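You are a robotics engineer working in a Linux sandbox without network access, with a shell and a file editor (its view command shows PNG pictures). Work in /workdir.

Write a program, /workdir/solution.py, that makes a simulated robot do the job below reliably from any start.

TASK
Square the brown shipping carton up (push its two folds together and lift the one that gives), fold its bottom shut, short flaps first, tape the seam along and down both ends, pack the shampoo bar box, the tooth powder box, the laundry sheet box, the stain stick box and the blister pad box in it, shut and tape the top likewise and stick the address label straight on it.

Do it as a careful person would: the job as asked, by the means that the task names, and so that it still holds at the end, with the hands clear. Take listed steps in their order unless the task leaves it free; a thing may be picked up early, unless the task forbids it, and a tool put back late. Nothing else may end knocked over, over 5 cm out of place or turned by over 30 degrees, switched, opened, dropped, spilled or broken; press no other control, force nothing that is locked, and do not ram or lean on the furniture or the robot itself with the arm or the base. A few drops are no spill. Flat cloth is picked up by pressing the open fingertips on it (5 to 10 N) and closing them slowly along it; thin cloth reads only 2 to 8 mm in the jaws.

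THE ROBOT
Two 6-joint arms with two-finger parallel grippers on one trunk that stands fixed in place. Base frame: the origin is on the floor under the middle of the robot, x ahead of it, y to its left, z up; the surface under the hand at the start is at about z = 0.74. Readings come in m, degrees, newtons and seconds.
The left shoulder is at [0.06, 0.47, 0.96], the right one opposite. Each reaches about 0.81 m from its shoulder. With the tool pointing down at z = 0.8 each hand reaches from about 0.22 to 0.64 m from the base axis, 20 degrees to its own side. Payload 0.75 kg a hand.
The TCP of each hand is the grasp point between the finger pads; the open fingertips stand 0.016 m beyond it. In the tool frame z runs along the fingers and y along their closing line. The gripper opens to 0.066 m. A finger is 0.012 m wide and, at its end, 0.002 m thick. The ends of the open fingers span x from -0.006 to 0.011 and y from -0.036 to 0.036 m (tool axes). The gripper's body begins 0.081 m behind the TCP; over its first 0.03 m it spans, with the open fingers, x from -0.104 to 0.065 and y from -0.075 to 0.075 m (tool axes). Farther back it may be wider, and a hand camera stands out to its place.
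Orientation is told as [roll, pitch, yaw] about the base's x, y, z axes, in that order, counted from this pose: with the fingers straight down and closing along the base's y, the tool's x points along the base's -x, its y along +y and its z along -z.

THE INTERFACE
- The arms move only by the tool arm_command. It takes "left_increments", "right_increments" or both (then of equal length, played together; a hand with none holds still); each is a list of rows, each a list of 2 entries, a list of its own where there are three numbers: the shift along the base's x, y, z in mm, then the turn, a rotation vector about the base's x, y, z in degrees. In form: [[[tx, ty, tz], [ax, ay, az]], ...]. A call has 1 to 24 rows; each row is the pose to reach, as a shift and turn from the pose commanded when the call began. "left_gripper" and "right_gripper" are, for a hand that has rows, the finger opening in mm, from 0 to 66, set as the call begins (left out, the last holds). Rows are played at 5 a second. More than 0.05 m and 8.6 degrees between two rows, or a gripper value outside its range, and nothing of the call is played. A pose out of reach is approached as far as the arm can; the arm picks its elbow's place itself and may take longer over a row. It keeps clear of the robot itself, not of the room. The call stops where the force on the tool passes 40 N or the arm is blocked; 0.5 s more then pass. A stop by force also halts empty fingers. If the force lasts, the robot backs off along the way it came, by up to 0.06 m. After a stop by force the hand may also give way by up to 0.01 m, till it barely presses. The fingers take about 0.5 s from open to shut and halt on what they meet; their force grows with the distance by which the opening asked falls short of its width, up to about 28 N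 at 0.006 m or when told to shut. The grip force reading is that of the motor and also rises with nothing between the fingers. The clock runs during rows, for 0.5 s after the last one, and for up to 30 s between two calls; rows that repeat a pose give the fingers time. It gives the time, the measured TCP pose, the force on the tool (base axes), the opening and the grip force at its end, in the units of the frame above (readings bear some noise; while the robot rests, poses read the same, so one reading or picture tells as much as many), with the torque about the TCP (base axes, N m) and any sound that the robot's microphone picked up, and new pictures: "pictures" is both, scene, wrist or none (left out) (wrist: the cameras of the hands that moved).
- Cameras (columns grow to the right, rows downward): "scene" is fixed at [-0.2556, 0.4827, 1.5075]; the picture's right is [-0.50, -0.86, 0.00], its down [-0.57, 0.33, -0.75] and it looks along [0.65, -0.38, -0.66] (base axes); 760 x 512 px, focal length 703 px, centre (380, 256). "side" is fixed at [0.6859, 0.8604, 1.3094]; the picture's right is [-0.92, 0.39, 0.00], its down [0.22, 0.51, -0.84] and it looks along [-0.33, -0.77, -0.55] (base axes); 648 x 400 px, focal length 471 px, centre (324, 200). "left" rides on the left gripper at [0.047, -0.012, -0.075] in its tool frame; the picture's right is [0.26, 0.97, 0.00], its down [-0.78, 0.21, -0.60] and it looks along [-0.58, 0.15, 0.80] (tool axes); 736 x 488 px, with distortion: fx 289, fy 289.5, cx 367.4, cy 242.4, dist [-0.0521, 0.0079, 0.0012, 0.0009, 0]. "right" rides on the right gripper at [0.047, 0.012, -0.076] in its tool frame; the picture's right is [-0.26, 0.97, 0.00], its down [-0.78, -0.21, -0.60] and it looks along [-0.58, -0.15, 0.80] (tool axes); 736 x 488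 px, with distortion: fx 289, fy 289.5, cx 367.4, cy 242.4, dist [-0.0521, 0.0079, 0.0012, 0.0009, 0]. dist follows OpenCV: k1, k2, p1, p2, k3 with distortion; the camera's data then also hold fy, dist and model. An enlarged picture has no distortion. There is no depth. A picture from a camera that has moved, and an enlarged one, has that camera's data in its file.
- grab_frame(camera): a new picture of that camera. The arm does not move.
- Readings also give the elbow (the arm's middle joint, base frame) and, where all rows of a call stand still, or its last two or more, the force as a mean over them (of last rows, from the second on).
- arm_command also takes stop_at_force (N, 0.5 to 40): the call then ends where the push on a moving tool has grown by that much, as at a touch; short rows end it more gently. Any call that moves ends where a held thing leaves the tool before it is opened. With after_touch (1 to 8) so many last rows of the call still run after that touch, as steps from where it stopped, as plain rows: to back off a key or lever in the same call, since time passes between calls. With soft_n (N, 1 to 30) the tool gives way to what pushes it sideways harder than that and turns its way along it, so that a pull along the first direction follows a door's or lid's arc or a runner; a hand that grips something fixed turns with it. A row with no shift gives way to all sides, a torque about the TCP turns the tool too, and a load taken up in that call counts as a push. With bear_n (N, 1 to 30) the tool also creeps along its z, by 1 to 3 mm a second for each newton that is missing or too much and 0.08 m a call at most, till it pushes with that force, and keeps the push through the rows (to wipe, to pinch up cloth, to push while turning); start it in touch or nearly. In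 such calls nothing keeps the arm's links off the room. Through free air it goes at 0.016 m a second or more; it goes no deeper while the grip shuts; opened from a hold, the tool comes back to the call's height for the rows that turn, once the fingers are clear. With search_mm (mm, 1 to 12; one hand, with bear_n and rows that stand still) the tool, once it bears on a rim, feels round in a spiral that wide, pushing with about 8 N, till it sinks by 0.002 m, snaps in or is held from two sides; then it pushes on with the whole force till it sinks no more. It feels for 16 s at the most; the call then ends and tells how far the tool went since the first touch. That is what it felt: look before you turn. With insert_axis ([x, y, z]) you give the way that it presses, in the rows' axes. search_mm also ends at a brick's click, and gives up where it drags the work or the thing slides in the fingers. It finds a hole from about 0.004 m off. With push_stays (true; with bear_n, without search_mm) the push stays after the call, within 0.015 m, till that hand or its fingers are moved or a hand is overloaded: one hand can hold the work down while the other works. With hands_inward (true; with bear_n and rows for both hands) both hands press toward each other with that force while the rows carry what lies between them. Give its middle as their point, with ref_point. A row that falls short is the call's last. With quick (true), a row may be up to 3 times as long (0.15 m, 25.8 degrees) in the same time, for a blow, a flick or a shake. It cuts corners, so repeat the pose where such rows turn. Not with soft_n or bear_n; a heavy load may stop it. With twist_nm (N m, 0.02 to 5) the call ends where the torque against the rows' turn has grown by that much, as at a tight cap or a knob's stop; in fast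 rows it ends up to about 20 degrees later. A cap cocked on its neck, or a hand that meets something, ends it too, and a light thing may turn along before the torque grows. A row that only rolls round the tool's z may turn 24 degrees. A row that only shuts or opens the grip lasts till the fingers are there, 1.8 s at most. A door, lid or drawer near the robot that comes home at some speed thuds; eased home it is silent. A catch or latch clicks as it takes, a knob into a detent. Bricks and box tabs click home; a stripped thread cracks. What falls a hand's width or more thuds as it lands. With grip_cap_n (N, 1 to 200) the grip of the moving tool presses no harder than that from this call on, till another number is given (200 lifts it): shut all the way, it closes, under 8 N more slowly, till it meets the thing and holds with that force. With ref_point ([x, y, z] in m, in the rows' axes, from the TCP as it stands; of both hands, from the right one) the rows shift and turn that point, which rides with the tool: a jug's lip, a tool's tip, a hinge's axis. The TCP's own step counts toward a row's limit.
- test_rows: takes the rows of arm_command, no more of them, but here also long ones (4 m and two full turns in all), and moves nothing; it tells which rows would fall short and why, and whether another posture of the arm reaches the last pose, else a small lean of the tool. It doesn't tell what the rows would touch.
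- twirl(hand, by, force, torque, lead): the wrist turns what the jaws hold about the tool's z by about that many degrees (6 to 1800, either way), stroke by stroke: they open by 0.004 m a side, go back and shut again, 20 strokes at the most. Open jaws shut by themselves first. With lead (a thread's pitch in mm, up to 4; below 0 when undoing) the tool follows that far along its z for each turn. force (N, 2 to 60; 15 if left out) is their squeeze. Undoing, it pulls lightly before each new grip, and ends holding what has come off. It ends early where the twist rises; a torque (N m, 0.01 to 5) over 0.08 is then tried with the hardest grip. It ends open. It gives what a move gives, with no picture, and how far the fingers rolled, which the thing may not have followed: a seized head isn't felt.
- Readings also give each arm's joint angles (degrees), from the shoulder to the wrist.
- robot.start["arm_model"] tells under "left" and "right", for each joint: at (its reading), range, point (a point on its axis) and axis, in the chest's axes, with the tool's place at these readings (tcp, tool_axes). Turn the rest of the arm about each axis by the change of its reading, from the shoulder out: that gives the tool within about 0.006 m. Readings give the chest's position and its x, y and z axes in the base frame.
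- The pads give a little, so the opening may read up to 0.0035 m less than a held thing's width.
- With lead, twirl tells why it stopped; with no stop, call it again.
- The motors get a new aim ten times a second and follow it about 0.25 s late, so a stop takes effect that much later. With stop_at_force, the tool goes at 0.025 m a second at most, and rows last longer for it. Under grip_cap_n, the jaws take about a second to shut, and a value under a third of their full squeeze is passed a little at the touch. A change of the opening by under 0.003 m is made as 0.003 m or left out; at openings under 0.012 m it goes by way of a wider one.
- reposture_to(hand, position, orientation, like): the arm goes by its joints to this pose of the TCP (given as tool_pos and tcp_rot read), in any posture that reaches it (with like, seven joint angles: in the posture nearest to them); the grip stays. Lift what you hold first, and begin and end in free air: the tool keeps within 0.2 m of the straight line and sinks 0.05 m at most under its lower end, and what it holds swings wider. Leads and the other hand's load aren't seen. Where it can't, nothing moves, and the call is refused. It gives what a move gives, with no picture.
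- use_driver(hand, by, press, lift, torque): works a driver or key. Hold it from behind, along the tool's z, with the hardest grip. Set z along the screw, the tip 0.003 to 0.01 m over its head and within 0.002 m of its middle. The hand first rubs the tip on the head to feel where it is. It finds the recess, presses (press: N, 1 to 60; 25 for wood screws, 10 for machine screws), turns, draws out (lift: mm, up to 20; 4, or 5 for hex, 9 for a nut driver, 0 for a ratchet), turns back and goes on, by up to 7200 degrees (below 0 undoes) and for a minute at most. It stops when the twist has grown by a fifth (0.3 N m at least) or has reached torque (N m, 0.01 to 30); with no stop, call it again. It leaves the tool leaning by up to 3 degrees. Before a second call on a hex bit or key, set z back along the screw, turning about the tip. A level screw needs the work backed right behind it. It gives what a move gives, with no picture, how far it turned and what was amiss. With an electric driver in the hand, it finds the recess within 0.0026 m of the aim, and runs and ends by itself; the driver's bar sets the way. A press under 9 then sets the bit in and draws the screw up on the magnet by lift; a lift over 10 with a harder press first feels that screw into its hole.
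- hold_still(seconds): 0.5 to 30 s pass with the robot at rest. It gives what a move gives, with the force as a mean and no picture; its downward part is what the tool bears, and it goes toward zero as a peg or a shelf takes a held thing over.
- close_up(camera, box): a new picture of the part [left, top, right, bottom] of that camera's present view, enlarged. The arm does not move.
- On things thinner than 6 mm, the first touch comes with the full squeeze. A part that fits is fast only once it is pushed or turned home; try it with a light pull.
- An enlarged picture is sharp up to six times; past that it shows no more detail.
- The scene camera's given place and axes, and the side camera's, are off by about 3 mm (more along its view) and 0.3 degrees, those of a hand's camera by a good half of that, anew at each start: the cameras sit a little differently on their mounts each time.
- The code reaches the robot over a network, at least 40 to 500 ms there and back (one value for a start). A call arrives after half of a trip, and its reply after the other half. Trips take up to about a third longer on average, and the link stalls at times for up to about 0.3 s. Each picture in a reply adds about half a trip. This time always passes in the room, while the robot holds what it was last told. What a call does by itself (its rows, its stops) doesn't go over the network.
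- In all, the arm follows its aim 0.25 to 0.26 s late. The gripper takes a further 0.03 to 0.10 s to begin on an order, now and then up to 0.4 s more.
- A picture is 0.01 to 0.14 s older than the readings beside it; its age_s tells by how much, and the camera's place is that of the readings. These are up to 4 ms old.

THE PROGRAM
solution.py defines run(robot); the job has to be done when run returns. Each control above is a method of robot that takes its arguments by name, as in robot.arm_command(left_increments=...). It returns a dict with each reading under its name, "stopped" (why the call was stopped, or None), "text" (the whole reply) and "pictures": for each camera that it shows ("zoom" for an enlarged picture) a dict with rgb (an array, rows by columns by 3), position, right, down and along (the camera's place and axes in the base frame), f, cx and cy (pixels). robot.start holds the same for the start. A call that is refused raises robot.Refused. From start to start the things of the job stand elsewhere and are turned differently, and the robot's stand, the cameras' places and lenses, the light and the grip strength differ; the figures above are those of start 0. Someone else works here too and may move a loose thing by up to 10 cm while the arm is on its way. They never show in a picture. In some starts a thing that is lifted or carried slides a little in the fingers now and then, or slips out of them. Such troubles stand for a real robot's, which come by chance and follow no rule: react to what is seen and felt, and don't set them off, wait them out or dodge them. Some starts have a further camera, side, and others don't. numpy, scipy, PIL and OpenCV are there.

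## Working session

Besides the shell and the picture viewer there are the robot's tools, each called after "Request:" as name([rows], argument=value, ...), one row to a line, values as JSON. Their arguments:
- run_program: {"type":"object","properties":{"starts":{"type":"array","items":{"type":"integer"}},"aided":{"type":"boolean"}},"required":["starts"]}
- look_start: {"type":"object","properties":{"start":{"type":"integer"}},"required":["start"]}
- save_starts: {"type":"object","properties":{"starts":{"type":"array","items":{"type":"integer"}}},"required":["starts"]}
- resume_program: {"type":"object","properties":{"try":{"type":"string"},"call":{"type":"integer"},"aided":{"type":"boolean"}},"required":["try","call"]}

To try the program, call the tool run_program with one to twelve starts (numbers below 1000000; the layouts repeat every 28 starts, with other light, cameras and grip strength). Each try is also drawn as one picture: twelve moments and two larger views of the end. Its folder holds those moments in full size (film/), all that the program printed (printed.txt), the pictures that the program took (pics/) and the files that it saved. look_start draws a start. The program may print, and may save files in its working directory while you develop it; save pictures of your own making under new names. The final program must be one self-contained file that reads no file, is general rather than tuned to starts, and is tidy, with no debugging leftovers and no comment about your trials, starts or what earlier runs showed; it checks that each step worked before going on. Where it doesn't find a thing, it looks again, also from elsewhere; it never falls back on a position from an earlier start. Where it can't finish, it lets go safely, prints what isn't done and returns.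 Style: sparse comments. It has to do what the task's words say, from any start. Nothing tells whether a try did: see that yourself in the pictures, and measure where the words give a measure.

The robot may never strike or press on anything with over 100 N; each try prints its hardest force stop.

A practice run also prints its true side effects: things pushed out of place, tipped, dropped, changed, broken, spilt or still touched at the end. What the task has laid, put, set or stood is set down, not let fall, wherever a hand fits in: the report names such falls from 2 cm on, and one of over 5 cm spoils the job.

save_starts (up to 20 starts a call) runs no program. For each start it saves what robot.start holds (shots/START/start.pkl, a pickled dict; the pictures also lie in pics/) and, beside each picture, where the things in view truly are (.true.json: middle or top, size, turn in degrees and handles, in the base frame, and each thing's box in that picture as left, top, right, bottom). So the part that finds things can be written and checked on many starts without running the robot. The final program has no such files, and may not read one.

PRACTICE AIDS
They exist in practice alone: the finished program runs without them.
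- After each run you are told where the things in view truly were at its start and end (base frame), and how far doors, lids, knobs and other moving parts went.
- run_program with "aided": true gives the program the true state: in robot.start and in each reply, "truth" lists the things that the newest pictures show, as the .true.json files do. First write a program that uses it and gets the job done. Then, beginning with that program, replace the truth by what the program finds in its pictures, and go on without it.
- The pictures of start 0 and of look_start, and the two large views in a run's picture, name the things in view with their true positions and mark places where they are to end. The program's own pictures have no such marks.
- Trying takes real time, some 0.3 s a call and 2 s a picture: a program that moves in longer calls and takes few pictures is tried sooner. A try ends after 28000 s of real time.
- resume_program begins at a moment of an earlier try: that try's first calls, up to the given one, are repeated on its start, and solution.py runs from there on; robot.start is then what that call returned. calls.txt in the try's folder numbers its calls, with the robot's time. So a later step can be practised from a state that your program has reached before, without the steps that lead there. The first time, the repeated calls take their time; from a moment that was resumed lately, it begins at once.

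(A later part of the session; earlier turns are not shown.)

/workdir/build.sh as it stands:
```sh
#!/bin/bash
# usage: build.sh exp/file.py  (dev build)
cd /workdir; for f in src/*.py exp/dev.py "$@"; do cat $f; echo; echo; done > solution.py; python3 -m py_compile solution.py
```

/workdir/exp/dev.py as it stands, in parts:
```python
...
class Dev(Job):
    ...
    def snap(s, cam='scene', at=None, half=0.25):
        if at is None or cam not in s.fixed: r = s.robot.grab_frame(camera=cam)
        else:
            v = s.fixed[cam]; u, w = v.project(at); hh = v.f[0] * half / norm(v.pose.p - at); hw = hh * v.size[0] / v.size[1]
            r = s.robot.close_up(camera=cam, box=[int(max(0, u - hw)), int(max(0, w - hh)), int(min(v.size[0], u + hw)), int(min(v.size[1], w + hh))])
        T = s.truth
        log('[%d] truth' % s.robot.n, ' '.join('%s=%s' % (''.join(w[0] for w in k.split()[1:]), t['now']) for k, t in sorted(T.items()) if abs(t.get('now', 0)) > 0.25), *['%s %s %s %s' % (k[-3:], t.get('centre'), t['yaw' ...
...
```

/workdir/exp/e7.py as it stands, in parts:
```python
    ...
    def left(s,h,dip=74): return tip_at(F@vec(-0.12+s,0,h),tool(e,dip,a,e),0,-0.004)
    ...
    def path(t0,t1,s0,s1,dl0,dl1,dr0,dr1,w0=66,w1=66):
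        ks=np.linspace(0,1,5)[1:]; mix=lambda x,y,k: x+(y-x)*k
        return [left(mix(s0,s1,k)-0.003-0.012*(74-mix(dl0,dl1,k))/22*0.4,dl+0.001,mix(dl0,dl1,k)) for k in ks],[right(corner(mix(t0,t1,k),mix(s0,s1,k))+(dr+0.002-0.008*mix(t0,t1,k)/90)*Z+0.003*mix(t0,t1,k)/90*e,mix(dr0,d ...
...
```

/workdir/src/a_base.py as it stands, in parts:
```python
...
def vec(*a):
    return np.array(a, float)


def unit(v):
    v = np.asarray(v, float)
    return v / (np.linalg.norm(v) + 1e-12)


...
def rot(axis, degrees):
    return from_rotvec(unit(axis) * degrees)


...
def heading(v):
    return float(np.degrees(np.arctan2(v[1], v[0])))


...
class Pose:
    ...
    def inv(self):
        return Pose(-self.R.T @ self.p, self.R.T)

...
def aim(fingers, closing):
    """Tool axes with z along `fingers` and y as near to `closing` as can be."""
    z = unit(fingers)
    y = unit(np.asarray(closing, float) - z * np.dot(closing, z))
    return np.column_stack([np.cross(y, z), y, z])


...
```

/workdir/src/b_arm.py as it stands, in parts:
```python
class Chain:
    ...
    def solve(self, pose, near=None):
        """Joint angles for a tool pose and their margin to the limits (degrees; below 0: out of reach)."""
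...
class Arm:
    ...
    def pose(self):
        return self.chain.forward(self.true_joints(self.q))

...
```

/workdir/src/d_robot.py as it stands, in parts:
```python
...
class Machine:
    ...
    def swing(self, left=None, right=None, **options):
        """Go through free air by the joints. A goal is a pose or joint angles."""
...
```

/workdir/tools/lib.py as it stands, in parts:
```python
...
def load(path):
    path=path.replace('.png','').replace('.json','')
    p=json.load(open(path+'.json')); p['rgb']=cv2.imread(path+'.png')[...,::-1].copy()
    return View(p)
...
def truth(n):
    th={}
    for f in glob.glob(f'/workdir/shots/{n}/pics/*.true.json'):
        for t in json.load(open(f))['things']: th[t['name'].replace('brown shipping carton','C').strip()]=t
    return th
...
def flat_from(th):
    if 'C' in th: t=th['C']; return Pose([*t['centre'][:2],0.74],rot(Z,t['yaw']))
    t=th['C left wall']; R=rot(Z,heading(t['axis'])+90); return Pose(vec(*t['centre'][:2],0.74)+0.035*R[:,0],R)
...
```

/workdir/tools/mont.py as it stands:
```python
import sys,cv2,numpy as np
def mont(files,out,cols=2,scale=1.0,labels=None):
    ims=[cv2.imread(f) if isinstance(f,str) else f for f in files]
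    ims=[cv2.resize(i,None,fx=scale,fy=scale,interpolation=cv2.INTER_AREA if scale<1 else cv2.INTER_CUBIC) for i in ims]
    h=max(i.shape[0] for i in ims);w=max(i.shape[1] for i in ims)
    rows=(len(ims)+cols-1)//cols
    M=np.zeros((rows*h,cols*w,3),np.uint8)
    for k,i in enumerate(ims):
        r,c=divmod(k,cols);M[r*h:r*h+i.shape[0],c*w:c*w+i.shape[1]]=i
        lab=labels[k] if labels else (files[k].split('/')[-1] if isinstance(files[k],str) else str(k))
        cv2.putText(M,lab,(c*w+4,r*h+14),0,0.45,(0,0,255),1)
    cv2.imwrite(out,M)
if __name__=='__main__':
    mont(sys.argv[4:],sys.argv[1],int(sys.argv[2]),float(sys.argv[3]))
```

```bash
cd /workdir; cat exp/e6.py; cat tools/lib.py tools/mock.py tools/pics.py tools/lg.sh; cat runs/015_start2/log.txt | cut -c1-220 | head -70
```

```text
def tip_at(p,R,y=0,x=0.0025): return Pose(p-R@vec(x,y,0.016),R)
def opening(d,F,over):
    L,Rt=d.left,d.right; e,a=F.R[:,0],F.R[:,1]
    def tool(dirn,dip,xside):
        R=aim(toward(heading(dirn),dip),a)
        return R if R[:,0]@xside>0 else R@rot(Z,180)
    RL=tool(e,72,e); RR=tool(-e,78,e)
    left=lambda s,h: tip_at(F@vec(-0.1235+s,0,h),RL,0,0.011)
    def fold(th,push=0,below=0.0):
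        t=np.radians(th); return tip_at(F@vec(0.1235+0.17*np.cos(t)-push,0,0.17*np.sin(t)-below),RR,0,-0.006)
    d.swing(left(-0.015,0.1),fold(0,-0.012).moved(0.1*Z))
    d.move(left(-0.015,0.016),fold(0,-0.012).moved(0.014*Z),speed=0.1); d.settle(L,Rt,tries=1)
    d.move(left(-0.015,-0.002),fold(0,-0.012).moved(-0.005*Z),speed=0.02,tag='touch')
    dl=(L.pose@vec(-0.006,0,0.016))[2]-TABLE; dr=(Rt.pose@vec(0.011,0,0.016))[2]-TABLE; log('dz',dl,dr)
    d.move(left(-0.015,dl+0.008),fold(0,-0.012).moved((dr+0.007)*Z),speed=0.03)
    d.move(left(0.012,dl+0.007),fold(0,-0.012).moved((dr+0.005)*Z),speed=0.03,tag='left in')
    d.move(left(0.012,dl+0.002),fold(0,-0.012).moved((dr+0.005)*Z),speed=0.03,tag='left down')
    d.snap('scene',F@vec(0.085,0,0.05),0.22)
    d.move(left(0.012+over/2,dl+0.002),fold(0,over/2-0.012).moved((dr+0.005)*Z),speed=0.03,tag='push'); d.snap('scene',F@vec(0.085,0,0.05),0.22)
    last=0
    for th in (7,14,22,32,50,70):
        o=over if d.truth['C left wall']['now']<12 else 0.006
        d.move(left(0.012+o/2,dl+0.002),[fold(t,o/2-0.012).moved((dr+0.005)*Z) for t in np.linspace(last,th,4)[1:]],speed=0.05,tag='lift %d'%th); d.snap('scene',F@vec(0.085,0,0.05),0.22); last=th
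    d.move(right=fold(70,-0.03).moved(0.02*Z),speed=0.05,tag='off'); d.snap('scene',F@vec(0.085,0,0.05),0.22)
    d.move(right=fold(70,-0.06).moved(0.06*Z),speed=0.05,tag='off'); d.snap('scene',F@vec(0.085,0,0.05),0.22)
    d.robot.hold_still(seconds=2); d.snap('side',F.p,0.2)
ROLLER=vec(0.1415,-0.0505,0)
def gun_at(p,s,lean):
    t=toward(s); R=np.column_stack([-Z,-t,np.cross(Z,t)]); R=rot(np.cross(Z,t),lean)@R
    return Pose(p-R@ROLLER,R)
def taping(d,F):
    L,Rt=d.left,d.right
    t=d.truth['red tape gun']; G=Pose([*t['centre'][:2],0.769],rot(Z,t['yaw']))
    grasp=lambda al: Pose([-0.075,-0.019,-0.003],aim(vec(np.cos(np.radians(al)),0,-np.sin(np.radians(al))),Y))
    P=G@grasp(48); g=grasp(32); hold=tip_at(F@vec(-0.06,0,0.008),aim(toward(-50,80),toward(40)))
    d.swing(hold.moved(0.1*Z),Pose([0.4,-0.3,1.0],TOOL0))
    d.reposture(Rt,P.moved(0.13*Z))
    d.move(hold.moved(0.01*Z),P.moved(0.03*Z)); d.settle(Rt,tries=1)
    d.move(hold.moved(-0.008*Z),P,speed=0.05); d.settle(Rt,tries=1)
    d.move(grip={'right':0},rest=3)
    Rt.load=(0.35,g.inv()@vec(0.02,0,0))
    d.move(right=P.moved(0.2*Z),speed=0.1,tag='lift'); d.snap('right')
    T=lambda x,h,lean: gun_at(vec(x,-0.06,0.753+0.012+h),180,lean)@g
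    d.reposture(Rt,T(0.58,0.08,35)); d.move(right=T(0.58,0.02,35)); d.settle(Rt,tries=1); c=vec(0.5,-0.06,0.8)
    d.snap('scene',c,0.15); d.snap('side',c,0.15)
    d.move(right=T(0.58,-0.012,35),speed=0.03,tag='press'); d.snap('side',c,0.15); d.snap('scene',c,0.15)
    d.move(right=T(0.54,-0.014,35),speed=0.04,tag='roll'); d.snap('side',c,0.15)
    d.move(right=T(0.48,-0.014,20),speed=0.04,tag='roll'); d.snap('side',c,0.15)
    d.move(right=T(0.44,-0.014,0),speed=0.04,tag='roll'); d.snap('side',c,0.15); d.snap('scene',c,0.15)
    d.move(right=T(0.42,0.03,0),speed=0.04,tag='raise'); d.snap('side',c,0.15)
    d.move(right=T(0.40,0.08,0),speed=0.04,tag='raise'); d.snap('side',c,0.15); d.snap('scene',c,0.2)
def run(robot):
    d=Dev(robot); n=layout(robot); log(time.strftime('%H:%M:%S'),n)
    try:
        d.F0=d.true_flat(); F=d.cal()
        if n==23: taping(d,F)
        else: opening(d,F,{9:0.02,12:0.035,15:0.05}[n])
    finally: d.done()
import sys,pickle,json,glob,os,numpy as np
for f in sorted(glob.glob('/workdir/src/*.py')): exec(compile(open(f).read(),f,'exec'))
np.set_printoptions(precision=2,suppress=True,linewidth=220)
def load(path):
    path=path.replace('.png','').replace('.json','')
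    p=json.load(open(path+'.json')); p['rgb']=cv2.imread(path+'.png')[...,::-1].copy()
    return View(p)
def draw(v,segs,pose=None,scale=1,img=None,col=(255,0,0)):
    if img is None: img=cv2.resize(v.rgb[...,::-1],None,fx=scale,fy=scale,interpolation=cv2.INTER_CUBIC)
    for a,b in segs:
        px=(v.project(np.linspace(a,b,12),pose)+0.5)*scale-0.5
        cv2.polylines(img,[np.round(px*16).astype(np.int32)],False,col,1,cv2.LINE_AA,4)
    return img
def tile(imgs,cols,path='/workdir/view/m.png'):
    h=max(i.shape[0] for i in imgs); w=max(i.shape[1] for i in imgs); rows=-(-len(imgs)//cols)
    out=np.zeros((rows*h,cols*w,3),np.uint8)
    for k,i in enumerate(imgs): out[k//cols*h:k//cols*h+i.shape[0],k%cols*w:k%cols*w+i.shape[1]]=i
    cv2.imwrite(path,out)
def truth(n):
    th={}
    for f in glob.glob(f'/workdir/shots/{n}/pics/*.true.json'):
        for t in json.load(open(f))['things']: th[t['name'].replace('brown shipping carton','C').strip()]=t
    return th
def start(n): return pickle.load(open(f'/workdir/shots/{n}/start.pkl','rb'))
def flat_from(th):
    if 'C' in th: t=th['C']; return Pose([*t['centre'][:2],0.74],rot(Z,t['yaw']))
    t=th['C left wall']; R=rot(Z,heading(t['axis'])+90); return Pose(vec(*t['centre'][:2],0.74)+0.035*R[:,0],R)
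def flat_of(n): return flat_from(truth(n))
"""Kinematic dry run of solution.py: python3 tools/mock.py START"""
import sys,pickle,json,glob,os,numpy as np
src=open('/workdir/solution.py').read()
os.makedirs('/tmp/mock',exist_ok=True); os.chdir('/tmp/mock')
G={'__name__':'sol'}; exec(compile(src,'solution.py','exec'),G)
Pose,Chain,from_rpy,to_rpy,from_rotvec,HANDS=[G[k] for k in 'Pose Chain from_rpy to_rpy from_rotvec HANDS'.split()]
class Mock:
    mock=True
    class Refused(Exception): pass
    def __init__(s,n):
        s.start=pickle.load(open(f'/workdir/shots/{n}/start.pkl','rb'))
        th={}
        for f in glob.glob(f'/workdir/shots/{n}/pics/*.true.json'):
            for t in json.load(open(f))['things']: th[t['name']]=t
        if os.path.exists('/workdir/tools/guns.json'):
            g=json.load(open('/workdir/tools/guns.json')).get(str(n))
            if g: th['red tape gun']=g
        s.start['truth']=list(th.values())
        s.ch={h:Chain(s.start['arm_model'][h],np.array([0,0,.96])) for h in HANDS}
        s.q={h:s.ch[h].at.copy() for h in HANDS}; s.p={h:G['Arm'](h,s.start).sent for h in HANDS}
        s.w={h:0.066 for h in HANDS}; s.t=0; s.n=0
    def reply(s,pics=False):
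        r=dict(s.start); r['t']=s.t; r['text']=''
        for h in HANDS:
            r[h+'_tool_pos']=s.p[h].p.tolist(); r[h+'_tcp_rot']=to_rpy(s.p[h].R).tolist(); r[h+'_joint angles']=np.insert(s.q[h],2,0).tolist(); r[h+'_gripper_width']=s.w[h]
        r['pictures']=dict(s.start['pictures'],zoom=s.start['pictures']['scene'])
        return r
    def check(s,h,p,q,m,k):
        msg=[]
        if m<1: msg.append('limit %.0f q=%s'%(m,np.round(q)))
        if np.abs(q-s.q[h]).max()>25: msg.append('jump %s->%s'%(np.round(s.q[h]),np.round(q)))
        body=p@np.array([[x,y,z] for x,z in((-0.03,-0.081),(0.03,-0.081),(0.03,-0.13),(-0.03,-0.13)) for y in(-0.075,0.075)]+[[-0.104,y,z] for y in(-0.03,0.03) for z in(-0.081,-0.13)]+[[0.065,0,-0.081],[0.04,0,-0.2],[-0.04,0,-0.2],[0,0.04,-0.2],[0,-0.04,-0.2]])
        if body[:,2].min()<0.745: msg.append('table %.3f'%body[:,2].min())
        if ((body[:,0]<0.185)&(body[:,2]<0.845)).any(): msg.append('platform')
        if msg and (s.n,h) not in s.said: s.said.add((s.n,h)); print('call',s.n,'row',k,h,msg)
    said=set()
    def arm_command(s,**a):
        s.n+=1
        for h in HANDS:
            rows=a.get(h+'_increments')
            if rows is None: continue
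            assert 1<=len(rows)<=24
            c=s.p[h]
            for k,(d,r) in enumerate(rows):
                p=Pose(c.p+np.array(d)/1000,from_rotvec(r)@c.R)
                g=s.p[h].gap(p)
                assert a.get('quick') or (g[0]<0.0501 and g[1]<24.1),(s.n,g)
                q,m=s.ch[h].solve(p,s.q[h]); s.check(h,p,q,m,k); s.q[h]=q; s.p[h]=p
            if a.get(h+'_gripper') is not None: s.w[h]=a[h+'_gripper']/1000
            n=len(rows)
        s.t+=0.2*n+0.7
        return s.reply()
    def reposture_to(s,hand,position,orientation,like=None):
        s.n+=1; p=Pose(position,from_rpy(orientation))
        q,m=s.ch[hand].solve(p,None if like is None else np.delete(like,2)); s.q[hand]=q; s.check(hand,p,q,m,0); s.p[hand]=p; s.t+=3
        return s.reply()
    def grab_frame(s,**a): s.n+=1; return s.reply()
    def close_up(s,**a): s.n+=1; return s.reply()
    def hold_still(s,seconds): s.n+=1; s.t+=seconds; return s.reply()
for n in sys.argv[1:]:
    m=Mock(int(n)); m.said=set(); G['run'](m); print('start',n,'calls',m.n,'t %.0f'%m.t)
import sys,glob,os; sys.path.insert(0,'/workdir/tools')
from mont import *
# usage: pics.py run cols scale [pattern ...]
run=sys.argv[1]
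if run=='last': run=sorted(glob.glob('/workdir/runs/*'),key=lambda p:int(os.path.basename(p).split('_')[0]))[-1]
elif not os.path.isdir(run): run=glob.glob('/workdir/runs/%03d_*'%int(run))[0]
pats=sys.argv[4:] or ['*']
f=[]
for p in pats: f+=[x for x in sorted(glob.glob(f'{run}/pics/{p}.png')+glob.glob(f'{run}/{p}.png')+glob.glob(f'{run}/{p}.jpg')) if ('/000_' not in x or p.startswith('000')) and not x.endswith('film.png') and x not in f]
print(run,[os.path.basename(x) for x in f])
mont(f,'/workdir/view/m.png',int(sys.argv[2]),float(sys.argv[3]))
#!/bin/bash
# lg.sh run start tail [width]
cd /workdir; r=$(printf "runs/%03d_start%d" $1 $2); echo $r; tail -5 $r/printed.txt; sed -e 's/ gun .*//' -e 's/stopped in row \([0-9]* (.\).*measured one/STOP \1/' -e 's/ r=\[[^]]*\]//g' -e 's/ w=[0-9.]* q=\[[^]]*\]//g' -e 's/ rt=[0-9]*//' -e 's/  */ /g' $r/log.txt | tail -${3:-30} | cut -c1-${4:-200}
10:28:16 2
[1]  t=3.0 rt=7  | l [330 141 961] d=[0.1 0.7 1.2] r=[0.2 0.1 0.2] F=[-6 5 0] w=66.0 q=[43 10 98 18 65 -16] | r [329 -140 956] d=[-0.7 -0.0 -3.7] r=[-0.4 0.0 -0.3] F=[6 6 0] w=66.0 q=[42 9 100 21 62 -20]
[4]  t=6.9 rt=17  | l [270 320 939] d=[-0.4 -0.1 -1.0] r=[-0.1 -0.0 -0.1] F=[6 0 -3] w=66.0 q=[-7 -5 145 64 76 -31] | r [270 -320 937] d=[-0.3 -0.0 -3.2] r=[-0.3 0.2 0.3] F=[5 0 -2] w=66.0 q=[-7 -3 145 64 76 -33]
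[7]  t=9.6 rt=25  | l [469 280 939] d=[-0.9 -0.2 -0.9] r=[0.1 0.2 0.0] F=[-10 1 0] w=66.0 q=[7 43 66 47 108 -21] | r [469 -281 937] d=[-0.7 -0.6 -3.2] r=[-0.6 -0.0 -0.0] F=[-10 0 1] w=66.0 q=[7 42 67 48 107 -21]
[11]  t=16.4 rt=44  | l [520 381 939] d=[-0.3 0.7 -1.1] r=[-0.0 -0.3 0.3] F=[10 3 -4] w=66.0 q=[-11 38 82 64 94 123] | r [519 -381 938] d=[-0.8 -0.7 -2.0] r=[0.7 -0.4 0.3] F=[9 -2 -2] w=66.0 q=[-12 38 83 65 94 123]
cal [1.7, 0.7, 0.0] -0.4 0.96 [[-1.0, -0.4, 0.3, 3.1, -1.9, 1.7], [1.5, -0.4, -0.2, -3.4, -0.8, 2.0]]
[15]  t=24.1 rt=65  | l [357 240 855] d=[-0.9 -0.1 -1.1] r=[-0.3 -0.1 -0.1] F=[7 -4 -2] w=66.0 q=[31 12 119 18 45 102] | r [348 -183 861] d=[0.4 -0.4 -4.7] r=[-0.4 0.1 -0.1] F=[7 5 -3] w=66.0 q=[37 14 114 24 43 24]
[16]  t=25.9 rt=71  | l [357 239 769] d=[-1.0 -1.5 0.7] r=[-0.2 -0.3 -0.5] F=[0 -1 7] w=66.0 q=[31 24 121 27 31 91] | r [346 -182 775] d=[-1.8 0.7 -4.8] r=[-0.4 0.6 0.4] F=[2 1 4] w=66.0 q=[37 26 117 33 30 13]
[17] touch t=27.7 rt=77  | l [358 240 756] d=[-0.1 -0.6 5.6] r=[-0.6 -0.2 -0.4] F=[-8 10 26] w=66.0 q=[31 27 121 30 29 88] | r [349 -183 768] d=[1.0 -0.6 6.4] r=[-0.0 0.7 -1.7] F=[-9 -12 34] w=66.0 q=[37 27 117 34 29 13]
dz -0.0003759815241387524 0.0024053090608596762
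[18]  t=28.9 rt=80  | l [358 241 759] d=[-0.5 0.6 -0.9] r=[-0.1 0.0 0.1] F=[4 -2 -6] w=66.0 q=[31 26 121 28 30 90] | r [347 -184 768] d=[-1.2 -1.2 -3.6] r=[-0.5 0.2 0.1] F=[3 2 -7] w=66.0 q=[37 27 117 33 29 12]
[19] in t=30.5 rt=87  | l [358 220 757] d=[0.1 1.7 -0.6] r=[-0.2 -0.1 0.6] F=[-5 5 5] w=65.9 q=[34 28 119 27 30 94] | r [349 -178 768] d=[0.8 -9.1 -2.1] r=[-0.7 0.9 -1.6] F=[-11 -16 17] w=66.0 q=[37 28 116 32 30 16]
[20] truth bw=178.0 lw=2.0 rw=2.0 C [0.352, 0.089, 0.742] -90.0 0 gun [0.406, -0.267, 0.769] 8.0 0
[21] push t=32.2 rt=98 
[22] truth bw=178.0 lw=2.0 rw=2.0 C [0.356, 0.089, 0.742] -90.0 0 gun [0.406, -0.268, 0.769] 7.0 0
[23] 22 t=34.5 rt=110  | l [362 224 756] d=[3.8 6.2 -1.5] r=[0.1 -0.3 0.3] F=[1 14 2] w=66.0 q=[33 28 118 27 30 94] | r [351 -170 825] d=[2.4 -10.8 -8.4] r=[-1.6 0.4 -0.2] F=[-1 -18 -4] w=66.1 q=[37 20 115 34 36 15]
[24] truth bw=178.0 lw=2.0 rw=2.0 C [0.357, 0.093, 0.759] -90.0 8 gun [0.406, -0.268, 0.769] 7.0 0
[25] 45 t=36.3 rt=117 stopped in row 6 (left hand): the force on the tool passed its limit at 40 N (the readings are from after the stop); the commanded pose is now the measured one | l [365 212 756] d=[-0.0 -0.0 -0.0] r
[26] truth bw=177.9 lw=2.1 rw=2.1 C [0.357, 0.083, 0.771] -91.0 14 gun [0.406, -0.268, 0.769] 7.0 0
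[27] 70 t=38.6 rt=126  | l [363 151 763] d=[6.8 4.9 6.2] r=[0.1 -1.4 -0.3] F=[-5 7 7] w=66.0 q=[36 32 115 62 30 63] | r [354 -158 925] d=[5.9 1.1 3.5] r=[0.3 -1.4 -0.1] F=[-1 -4 -3] w=38.5 q=[33 7 116 46 43 5]
[28] truth bw=178.0 ltf=-0.6 lw=2.0 rw=2.0 C [0.359, 0.041, 0.802] -89.0 30 gun [0.406, -0.268, 0.769] 7.0 0
[29] 88 t=40.4 rt=133 stopped in row 4 (right hand): the held thing left the tool; the commanded pose is now the measured one | l [371 142 763] d=[-0.0 -0.0 -0.0] r=[0.0 0.0 0.0] F=[1 1 3] w=66.0 q=[35 34 115 75 33 51] |
[30] truth bw=178.0 ltf=-0.6 lw=2.0 rw=2.0 C [0.369, 0.038, 0.81] -88.0 35 gun [0.406, -0.268, 0.769] 7.0 0
[31] close t=42.4 rt=144  | r [364 -138 942] d=[14.8 -1.2 17.6] r=[2.5 -2.0 -1.9] F=[2 -4 8] w=21.9 q=[33 8 114 53 42 2]
[32] truth bw=178.0 ltf=-0.6 lw=2.0 rw=2.0 C [0.368, 0.039, 0.811] -88.0 36 gun [0.406, -0.268, 0.769] 7.0 0
[33] press t=43.9 rt=150  | r [364 -138 943] d=[15.1 -0.8 22.0] r=[2.8 -2.3 -2.0] F=[2 -5 13] w=22.0 q=[33 8 114 53 42 2]
[34] truth bw=178.0 ltf=-0.6 lw=2.0 rw=2.0 C [0.368, 0.039, 0.811] -88.0 35 gun [0.406, -0.268, 0.769] 7.0 0
[35] left off t=46.1 rt=160  | l [375 170 780] d=[2.6 -2.0 7.0] r=[-0.4 -0.8 -0.1] F=[5 -3 -6] w=66.0 q=[31 29 119 73 34 50]
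[36] truth bw=178.0 ltf=-0.6 lw=2.0 rw=2.0 C [0.368, 0.041, 0.811] -88.0 35 gun [0.406, -0.268, 0.769] 7.0 0
[37]  t=48.7 rt=171  | l [378 269 900] d=[3.0 -3.2 7.6] r=[-0.3 -0.6 0.0] F=[0 0 -5] w=66.0 q=[15 7 123 48 52 68]
[38] 105 t=50.5 rt=177  | r [360 -84 940] d=[9.3 3.0 24.0] r=[3.0 -2.1 -1.1] F=[-4 -7 10] w=22.6 q=[40 13 107 51 39 9]
[39] truth bw=178.0 ltf=-0.6 lw=2.0 rw=2.0 C [0.361, 0.095, 0.81] -87.0 34 gun [0.406, -0.268, 0.769] 7.0 0
[40] 120 t=52.4 rt=184  | r [362 -39 931] d=[11.2 6.6 32.5] r=[3.9 -2.6 -1.1] F=[-5 -9 12] w=23.2 q=[44 19 100 50 36 12]
[41] truth bw=178.0 ltf=-0.6 lw=2.0 rw=2.0 C [0.366, 0.143, 0.807] -88.0 33 gun [0.406, -0.268, 0.769] 7.0 0
[42] 110 t=53.9 rt=192  | r [354 -62 937] d=[3.3 10.7 25.4] r=[3.2 -2.0 -0.3] F=[4 8 4] w=22.7 q=[43 15 104 50 38 11]
[43] truth bw=178.0 ftf=0.8 ltf=-0.6 lw=2.0 rw=2.0 C [0.354, 0.118, 0.81] -87.0 34 gun [0.406, -0.268, 0.769] 7.0 0
[44] 90 t=56.5 rt=201  | r [349 -121 942] d=[0.3 9.6 20.5] r=[2.6 -1.5 0.2] F=[4 5 4] w=21.7 q=[36 8 113 53 42 3]
[45] truth bw=178.0 ftf=0.8 ltf=-0.6 lw=2.0 rw=2.0 C [0.347, 0.057, 0.812] -86.0 35 gun [0.406, -0.268, 0.769] 7.0 0
[46] off t=59.2 rt=211 stopped in row 7 (right hand): the held thing left the tool; the commanded pose is now the measured one | r [349 -160 966] d=[-0.0 -0.0 -0.0] r=[0.0 0.0 0.0] F=[1 1 0] w=18.3 q=[32 2 115 48 48 5]
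[47] truth bw=178.0 ftf=1.0 ltf=-0.6 lw=2.0 rw=2.0 C [0.348, 0.009, 0.818] -86.0 40 gun [0.406, -0.268, 0.769] 7.0 0
[48] off t=61.0 rt=219  | r [350 -188 1023] d=[1.4 1.6 6.9] r=[0.6 -0.9 -0.4] F=[0 1 -5] w=18.3 q=[27 -5 112 44 57 10]
[49] truth bw=178.0 ftf=1.0 ltf=-0.6 lw=2.0 rw=2.0 C [0.347, 0.012, 0.822] -87.0 43 gun [0.406, -0.268, 0.769] 7.0 0
[51] truth bw=178.0 ftf=1.0 ltf=-0.6 lw=2.0 rw=2.0 C [0.347, 0.012, 0.823] -87.0 43 gun [0.406, -0.268, 0.769] 7.0 0
```

View /workdir/start0/pics/000_scene.png

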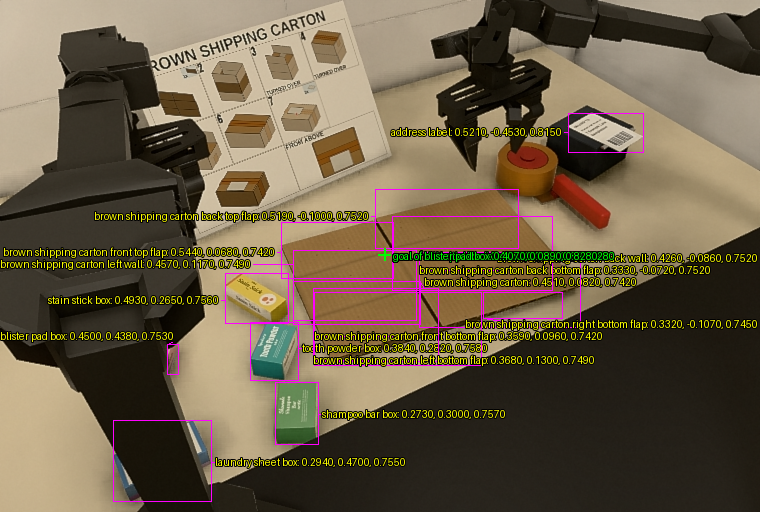

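View /workdir/start0/pics/000_side.png

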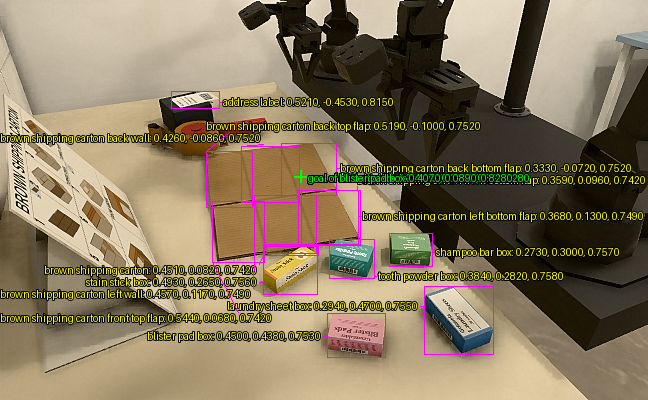

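```bash
cd /workdir; python3 - <<'E'
import pickle
rec=pickle.load(open('runs/015_start2/rec.pkl','rb'))
for i,(n,k,r) in enumerate(rec[18:30],19):
    t=r.get('truth')
    print(i,n,None if t is None else len(t), [ (x['centre'],x.get('tilt')) for x in (t or []) if x['name']=='brown shipping carton'])
t=rec[19][2]['truth']
for x in t: print({k:v for k,v in x.items() if k!='box'})
E
cat runs/014_start15/log.txt | sed -e 's/ gun .*//' -e 's/ r=\[[^]]*\]//g' -e 's/ w=[0-9.]* q=\[[^]]*\]//g' | cut -c1-200 | tail -28
```

```text
19 arm_command 16 [([0.352, 0.089, 0.742], 0)]
20 close_up 16 [([0.352, 0.089, 0.742], 0)]
21 arm_command 16 [([0.356, 0.089, 0.742], 0)]
22 close_up 16 [([0.356, 0.089, 0.742], 0)]
23 arm_command 16 [([0.357, 0.093, 0.759], 8)]
24 close_up 16 [([0.357, 0.093, 0.759], 8)]
25 arm_command 16 [([0.357, 0.083, 0.771], 14)]
26 close_up 16 [([0.357, 0.083, 0.771], 14)]
27 arm_command 16 [([0.359, 0.041, 0.802], 30)]
28 close_up 16 [([0.359, 0.041, 0.802], 30)]
29 arm_command 16 [([0.369, 0.038, 0.81], 35)]
30 close_up 16 [([0.369, 0.038, 0.81], 35)]
{'name': 'brown shipping carton', 'centre': [0.352, 0.089, 0.742], 'size': [0.24, 0.101, 0.004], 'yaw': -90.0, 'tilt': 0, 'foot_top_z': [0.74, 0.744]}
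{'name': 'shampoo bar box', 'centre': [0.271, 0.509, 0.757], 'size': [0.07, 0.05, 0.034], 'yaw': 117.0, 'tilt': 0, 'foot_top_z': [0.74, 0.774]}
{'name': 'brown shipping carton inside', 'top': [0.307, 0.089, 0.829], 'size': [0.228, 0.158], 'yaw': -90.0}
{'name': 'tooth powder box', 'centre': [0.446, 0.499, 0.758], 'size': [0.07, 0.045, 0.036], 'yaw': -16.0, 'tilt': 0, 'foot_top_z': [0.74, 0.776]}
{'name': 'laundry sheet box', 'centre': [0.39, 0.307, 0.755], 'size': [0.1, 0.052, 0.03], 'yaw': -122.0, 'tilt': 0, 'foot_top_z': [0.74, 0.77]}
{'name': 'stain stick box', 'centre': [0.576, 0.132, 0.756], 'size': [0.095, 0.034, 0.032], 'yaw': -32.0, 'tilt': 0, 'foot_top_z': [0.74, 0.772]}
{'name': 'blister pad box', 'centre': [0.544, 0.397, 0.753], 'size': [0.08, 0.048, 0.026], 'yaw': -84.0, 'tilt': 0, 'foot_top_z': [0.74, 0.766]}
{'name': 'address label', 'centre': [0.475, -0.442, 0.815], 'size': [0.076, 0.114, 0.0], 'yaw': -114.0, 'tilt': 0, 'foot_top_z': [0.814, 0.816]}
{'name': 'brown shipping carton right wall', 'centre': [0.351, -0.117, 0.745], 'moves': 'turns', 'axis': [-1.0, 0.0, 0.0], 'pivot': [0.351, -0.031, 0.744], 'now': 2.0, 'shut_open': [90.0, 0.0]}
{'name': 'brown shipping carton back wall', 'centre': [0.351, -0.081, 0.752], 'moves': 'turns', 'axis': [-1.0, 0.0, 0.0], 'pivot': [0.35, -0.201, 0.75], 'now': 178.0, 'shut_open': [90.0, 0.0]}
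{'name': 'brown shipping carton left wall', 'centre': [0.352, 0.124, 0.749], 'moves': 'turns', 'axis': [-1.0, 0.0, 0.0], 'pivot': [0.352, 0.039, 0.75], 'now': 2.0, 'shut_open': [90.0, 0.0]}
{'name': 'brown shipping carton right bottom flap', 'centre': [0.261, -0.116, 0.745], 'handles': [[0.226, -0.088, 0.744]], 'moves': 'turns', 'axis': [0.0, 1.0, -0.03], 'pivot': [0.304, -0.116, 0.745], 'now': -0.0, 'shut_open': [90.0, 0.0]}
{'name': 'red tape gun', 'centre': [0.406, -0.267, 0.769], 'size': [0.307, 0.125, 0.058], 'yaw': 8.0, 'tilt': 0, 'foot_top_z': [0.74, 0.798], 'handles': [[0.316, -0.298, 0.769]]}
{'name': 'brown shipping carton left top flap', 'centre': [0.442, 0.123, 0.749], 'handles': [[0.477, 0.123, 0.749]], 'moves': 'turns', 'axis': [0.0, 1.0, -0.03], 'pivot': [0.399, 0.124, 0.749], 'now': 0.0, 'shut_open': [90.0, 0.0]}
{'name': 'brown shipping carton back bottom flap', 'centre': [0.257, -0.081, 0.752], 'handles': [[0.222, -0.12, 0.752]], 'moves': 'turns', 'axis': [0.0, -1.0, 0.0], 'pivot': [0.3, -0.081, 0.752], 'now': 0.0, 'shut_open': [90.0, 0.0]}
{'name': 'brown shipping carton left bottom flap', 'centre': [0.262, 0.124, 0.749], 'handles': [[0.227, 0.097, 0.75]], 'moves': 'turns', 'axis': [0.0, -1.0, 0.03], 'pivot': [0.305, 0.124, 0.749], 'now': 0.0, 'shut_open': [90.0, 0.0]}
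[15]  t=34.5 rt=137  | l [421 382 851] d=[-0.2 0.3 -1.2] F=[8 0 -3] | r [435 -86 850] d=[0.5 0.5 -4.2] F=[-8 -6 1]
[16]  t=36.6 rt=144  | l [420 382 768] d=[-0.7 0.0 -0.2] F=[2 1 4] | r [434 -85 765] d=[-0.5 1.0 -3.4] F=[1 2 2]
[17]  t=37.7 rt=149  | r [435 -87 768] d=[0.1 -1.0 -0.5] F=[0 0 -4]
[18] touch t=40.0 rt=158  | l [420 382 756] d=[-1.0 0.1 6.2] F=[-15 5 26] | r [436 -81 760] d=[1.1 5.2 10.5] F=[-10 -9 17]
dz -0.0010127063576889084 0.0018923589790869055
[19]  t=41.7 rt=166  | l [419 382 757] d=[-2.1 0.0 -1.6] F=[8 0 -5] | r [435 -86 763] d=[0.3 0.6 0.2] F=[8 8 -6]
[20] left in t=43.8 rt=179  | l [421 357 757] d=[-0.4 2.3 -1.0] F=[-5 3 5] | r [435 -86 763] d=[0.3 0.7 1.7] F=[-2 -1 6]
[21] left down t=45.2 rt=189  | l [422 357 757] d=[0.0 1.9 3.8] F=[-10 6 20] | r [435 -86 763] d=[0.4 0.6 1.7] F=[-2 -2 6]
[22] truth bw=178.0 lw=2.0 rw=2.0 C [0.437, 0.216, 0.742] -89.0 0
[23] push t=47.8 rt=210  | l [425 354 757] d=[2.7 23.9 3.8] F=[-18 18 29] | r [443 -75 761] d=[9.1 -13.3 -0.5] F=[-10 -16 7]
[24] truth bw=178.0 lw=2.0 rw=2.0 C [0.441, 0.215, 0.742] -89.0 0
[25] lift 7 t=49.9 rt=226 stopped in row 3 (left hand): the force on the tool passed its limit at 40 N (the readings are from after the stop); the commanded pose is now the measured one | l [425 355 7
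[26] truth bw=178.0 lw=2.0 rw=2.0 C [0.442, 0.214, 0.742] -88.0 0
[27] lift 14 t=52.6 rt=245  | l [431 351 758] d=[8.9 20.7 4.9] F=[-12 13 10] | r [452 -75 804] d=[18.2 -18.6 1.7] F=[1 -8 -5]
[28] truth bw=177.6 lw=2.4 rw=2.4 C [0.448, 0.211, 0.753] -89.0 5
[29] lift 22 t=55.0 rt=262  | l [432 351 758] d=[9.3 20.6 4.9] F=[-9 14 9] | r [457 -72 828] d=[23.4 -22.5 2.7] F=[1 -9 -5]
[30] truth bw=170.8 lw=9.2 rw=9.2 C [0.448, 0.211, 0.754] -89.0 6
[31] lift 32 t=57.4 rt=277  | l [432 350 758] d=[9.8 19.9 5.1] F=[-8 13 8] | r [452 -50 857] d=[18.9 -14.3 5.9] F=[-8 -16 1]
[32] truth bw=145.2 lw=34.8 rw=34.8 C [0.448, 0.209, 0.742] -89.0 0
[33] lift 50 t=60.4 rt=299  | l [427 356 758] d=[5.1 4.0 4.8] F=[6 1 -7] | r [443 -28 898] d=[10.2 -5.2 6.3] F=[-10 -14 -1]
[34] truth bw=141.3 lw=38.7 rw=38.7 C [0.442, 0.214, 0.752] -89.0 5
[35] lift 70 t=63.2 rt=318  | l [426 356 758] d=[4.7 4.2 5.0] F=[6 2 -6] | r [438 20 923] d=[6.4 -8.7 1.6] F=[-4 -6 0] || right hand out of reach approached as far as the arm can: row 6 (row 6: the ar
[36] truth bw=117.6 lw=62.4 rw=62.4 C [0.441, 0.213, 0.747] -89.0 2
[37] off t=65.5 rt=333  | r [438 4 922] d=[5.9 -3.4 -11.8] F=[14 15 1]
[38] truth bw=126.2 lw=53.8 rw=53.8 C [0.441, 0.212, 0.751] -89.0 4
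[39] off t=68.2 rt=348  | r [435 -23 962] d=[2.1 -0.5 -12.1] F=[14 15 2]
[40] truth bw=168.9 lw=11.1 rw=11.1 C [0.441, 0.209, 0.742] -89.0 0
[42] truth bw=168.9 lw=11.1 rw=11.1 C [0.441, 0.209, 0.742] -89.0 0
```

```bash
cd /workdir; cat tools/layouts2.py | head -40; ls tools/guns.json; python3 - <<'E'
import sys; sys.path.insert(0,'tools')
from lib import *
for n in range(28):
    th=truth(n); F=flat_from(th); Fi=F.inv()
    s='%2d F(%.2f,%.2f,%4.0f)'%(n,F.p[0],F.p[1],heading(F.R[:,0]))
    for k,t in th.items():
        if k.endswith('box'):
            p=Fi@np.array(t['centre']); s+=' %s(%3.0f,%3.0f)'%(k[:2],p[0]*100,p[1]*100)
    if 'red tape gun' in th:
        t=th['red tape gun']; G=Pose(t['centre'],rot(Z,t['yaw'])); p=Fi@(G@vec(0.037,0.0085,0)); s+=' roll(%3.0f,%3.0f)'%(p[0]*100,p[1]*100)
    print(s)
E
```

```text
import json,pickle,glob,numpy as np
for s in range(28):
    th={}
    for f in glob.glob(f'shots/{s}/pics/*.true.json'):
        for t in json.load(open(f))['things']: th[t['name']]=t
    st=pickle.load(open(f'shots/{s}/start.pkl','rb'))
    def g(n):
        t=th.get(n)
        return '-' if t is None else '%.2f,%.2f,%d'%(*t.get('centre',t.get('top'))[:2],t['yaw'])
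    print(s,'cart',g('brown shipping carton'),'in',g('brown shipping carton inside'),'lab',g('address label'),'gun',g('red tape gun'),'|',*[g(n+' box') for n in('shampoo bar','tooth powder','laundry sheet','stain stick','blister pad')], st['chest position'], st['arm_model']['left']['point'][1])
    for n in th:
        if not any(k in n for k in('carton','box','label','gun')): print('   other',th[n])
    if s==10: print(th['red tape gun'])
 0 F(0.45,0.08, -99) sh(-19,-21) to(-19,-10) la(-36,-22) st(-19,  1) bl(-35, -6)
 1 F(0.32,-0.01, -84) sh(-21,  0) to(-37,  8) la(-32, 22) st(-35, -4) bl(-12, 25)
 2 F(0.35,0.09, -91) sh(-41, -9) to(-41,  9) la(-21,  4) st( -4, 22) bl(-31, 19)
 3 F(0.45,0.06, -90) sh(-18,-10) to(-35,  8) la(-37,-10) st(-23, 23) bl(-12, 23)
 4 F(0.45,0.06, -90) sh(-16,-11) to(-28,-11) la(-29, -2) st(-18,  8) bl(-15, 21)
 5 F(0.36,0.04, -93) sh(-40,  1) to(-41,-11) la(-27, -1) st( -6, 27) bl(-18, 18)
 6 F(0.49,0.00,-115) sh(-22, -1) to(-31,-34) la( -3,-24) st(-35, -7) bl(-24,-20)
 7 F(0.32,0.04,  10) sh( 11, 45) to( -1, 24) la( 12, 30) st( 18, 23) bl( 26, 38)
 8 F(0.44,0.15,-113) sh(-11,-23) to(-29,-21) la(-23, -8) st( -6, 18) bl(-31,  0)
 9 F(0.45,0.09, -94) sh(-28, -9) to(-27,  4) la(-38, 12) st(-48,  6) bl(-24, 27)
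10 F(0.45,0.20, -91) sh(-25, -5) to(-21,-14) la(-37,  6) st(-22, 19) bl(-23,  9) roll( 34,  8)
11 F(0.50,0.15, -90) sh(-19,-14) to(-37,-13) la(-23, -2) st(-26, 10) bl(-26, 23) roll( 38,  5)
12 F(0.46,0.10, -92) sh(-25, 10) to(-30, -6) la(-26, 24) st( -9, 19) bl(-36, 13)
13 F(0.40,-0.13, -59) sh(-20,  3) to(-17, 14) la(-41, 32) st(-19, 27) bl( 16, 21) roll( 39,-12)
14 F(0.37,0.06, -94) sh(-18,  5) to(-32,-15) la( -3, 23) st(-36,  3) bl(-21, 19)
15 F(0.44,0.22, -89) sh(-26, 20) to(-35,  7) la(-25, -6) st(  8, 21) bl(-13, 27)
16 F(0.39,0.21, -78) sh(-19, -9) to(-38,  5) la(-30, 16) st(-26,  3) bl(  2, 21)
17 F(0.29,0.07, -90) sh(-41, 10) to(-41, -3) la(-24,  3) st(-28, 29) bl( -0, 27)
18 F(0.38,0.01, -64) sh(-28, 10) to(-41, 16) la(-34, 28) st(-19, 20) bl(-13, 33)
19 F(0.50,0.20, -87) sh(-19, -4) to(-39, -2) la(-25, 22) st(  3, 21) bl(-20, 10)
20 F(0.45,0.15, -79) sh(-25, -1) to(-25,-12) la(-35,  3) st( -1, 24) bl(-16, 21)
21 F(0.43,0.18, -86) sh(-24, -2) to(-39,  1) la(-22, 16) st(-27, 28) bl( -6, 27)
22 F(0.40,0.04, -86) sh(-27, -5) to(-41, -4) la(-24,  5) st(-11, 27) bl(-26, 18)
23 F(0.49,0.14, -91) sh( -5,-19) to(-31,-16) la(-37, -6) st(-17, 15) bl(-17,-11) roll( 42, -1)
24 F(0.40,0.06, -90) sh(-26,-13) to(-18, 10) la(-32, 17) st(-35,  4) bl( 12, 20) roll( 38,  5)
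25 F(0.45,0.15, -90) sh(-23, -5) to(-24, 18) la( -2, 22) st( 10, 17) bl(-15, 23)
26 F(0.42,0.14, -96) sh(-40,  3) to(-35, -7) la(-19,-14) st(-24,  0) bl(-28, 11)
27 F(0.42,0.16,-113) sh(-45,-13) to(-37,-26) la(-17,-21) st(-26, -1) bl(-38, -5) roll( 24, 22)ls: cannot access 'tools/guns.json': No such file or directory
```

```bash
cd /workdir; cat > exp/e8a.py <<'E'
def run(robot):
    d=Dev(robot); v=d.fixed['side']
    p=vec(0.45,0.35,0.9); ray=unit(p-v.pose.p); f=unit(-Z+ray*ray[2]); 
    out=[]
    for k,(cl,w) in enumerate(((ray,0),(np.cross(ray,f),12))):
        best=max((Pose(p,aim(f,s*cl)) for s in(1,-1)),key=lambda P:d.left.chain.solve(P)[1])
        d.swing(best,grip={'left':w},rest=2)
        for half in(0.04,0.14):
            d.snap('side',d.left.pose@vec(0,0,0.0 if half<0.1 else -0.07),half); out.append((d.left.pose.p,d.left.pose.R))
    pickle.dump(out,open('out.pkl','wb'))
E
./build.sh exp/e8a.py; python3 tools/mock.py 0
```

```text
start 0 calls 6 t 7
```

Request:
run_program(starts=[0], aided=true)

```text
start 0: the program ran to its end; ended at 7 s after 6 calls; force stops 0; side effects: none; picture: runs/016_start0/film.png
truly, at the start (base frame, m): brown shipping carton middle [0.451, 0.082, 0.742], turned -99.0 degrees; shampoo bar box middle [0.273, 0.3, 0.757], turned -28.0 degrees; brown shipping carton inside top [0.407, 0.089, 0.828], turned -99.0 degrees; tooth powder box middle [0.384, 0.282, 0.758], turned -41.0 degrees; laundry sheet box middle [0.294, 0.47, 0.755], turned -89.0 degrees; stain stick box middle [0.493, 0.265, 0.756], turned -157.0 degrees; blister pad box middle [0.45, 0.438, 0.753], turned -33.0 degrees; address label middle [0.521, -0.453, 0.815], turned -78.0 degrees; brown shipping carton back bottom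 flap middle [0.333, -0.072, 0.752], turned to 0.0 degrees (shut 90.0, open 0.0); brown shipping carton back wall middle [0.426, -0.086, 0.752], turned to 178.0 degrees (shut 90.0, open 0.0); brown shipping carton right bottom flap middle [0.332, -0.107, 0.745], turned to -0.0 degrees (shut 90.0, open 0.0); brown shipping carton front bottom flap middle [0.359, 0.096, 0.742], turned to 0.0 degrees (shut 90.0, open 0.0); brown shipping carton back top flap middle [0.519, -0.1, 0.752], turned to 0.0 degrees (shut 90.0, open 0.0); brown shipping carton left bottom flap middle [0.368, 0.13, 0.749], turned to 0.0 degrees (shut 90.0, open 0.0); brown shipping carton left wall middle [0.457, 0.117, 0.749], turned to 2.0 degrees (shut 90.0, open 0.0); brown shipping carton front top flap middle [0.544, 0.068, 0.742], turned to 0.0 degrees (shut 90.0, open 0.0)
truly, at the end (base frame, m): brown shipping carton middle [0.451, 0.082, 0.742], turned -99.0 degrees; shampoo bar box middle [0.273, 0.3, 0.757], turned -28.0 degrees; brown shipping carton inside top [0.407, 0.089, 0.828], turned -99.0 degrees; tooth powder box middle [0.384, 0.282, 0.758], turned -41.0 degrees; laundry sheet box middle [0.294, 0.47, 0.755], turned -89.0 degrees; stain stick box middle [0.493, 0.265, 0.756], turned -157.0 degrees; blister pad box middle [0.45, 0.438, 0.753], turned -33.0 degrees; address label middle [0.521, -0.453, 0.815], turned -78.0 degrees; brown shipping carton back bottom flap middle [0.333, -0.072, 0.752], turned to 0.0 degrees (shut 90.0, open 0.0); brown shipping carton back wall middle [0.426, -0.086, 0.752], turned to 178.0 degrees (shut 90.0, open 0.0); brown shipping carton right bottom flap middle [0.332, -0.107, 0.745], turned to -0.0 degrees (shut 90.0, open 0.0);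 brown shipping carton left wall middle [0.457, 0.117, 0.749], turned to 2.0 degrees (shut 90.0, open 0.0); brown shipping carton left bottom flap middle [0.368, 0.13, 0.749], turned to 0.0 degrees (shut 90.0, open 0.0); brown shipping carton front bottom flap middle [0.359, 0.096, 0.742], turned to 0.0 degrees (shut 90.0, open 0.0); brown shipping carton left top flap middle [0.546, 0.103, 0.749], turned to 0.0 degrees (shut 90.0, open 0.0); brown shipping carton back top flap middle [0.519, -0.1, 0.752], turned to 0.0 degrees (shut 90.0, open 0.0)
truly, parts that move: brown shipping carton back bottom flap turns from 90 (shut) to 0 (open) degrees: 0 at the start, 0 to 0 on the way, 0 at the end; brown shipping carton back wall turns from 90 (shut) to 0 (open) degrees: 178 at the start, 178 to 178 on the way, 178 at the end; brown shipping carton right bottom flap turns from 90 (shut) to 0 (open) degrees: -0 at the start, -0 to -0 on the way, -0 at the end; brown shipping carton front bottom flap turns from 90 (shut) to 0 (open) degrees: 0 at the start, 0 to 0 on the way, 0 at the end; brown shipping carton back top flap turns from 90 (shut) to 0 (open) degrees: 0 at the start, 0 to 0 on the way, 0 at the end; brown shipping carton left bottom flap turns from 90 (shut) to 0 (open) degrees: 0 at the start, 0 to 0 on the way, 0 at the end; brown shipping carton left wall turns from 90 (shut) to 0 (open) degrees: 2 at the start, 2 to 2 on the way, 2 at the end; brown shipping carton front top flap turns from 90 (shut) to 0 (open) degrees: 0 at the start, 0 to 0 on the way, 0 at the end
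```

```bash
cd /workdir; python3 tools/pics.py 16 2 1.0 '*zoom*'
```

```text
/workdir/runs/016_start0 ['002_zoom.png', '003_zoom.png', '006_zoom.png', '007_zoom.png']
```

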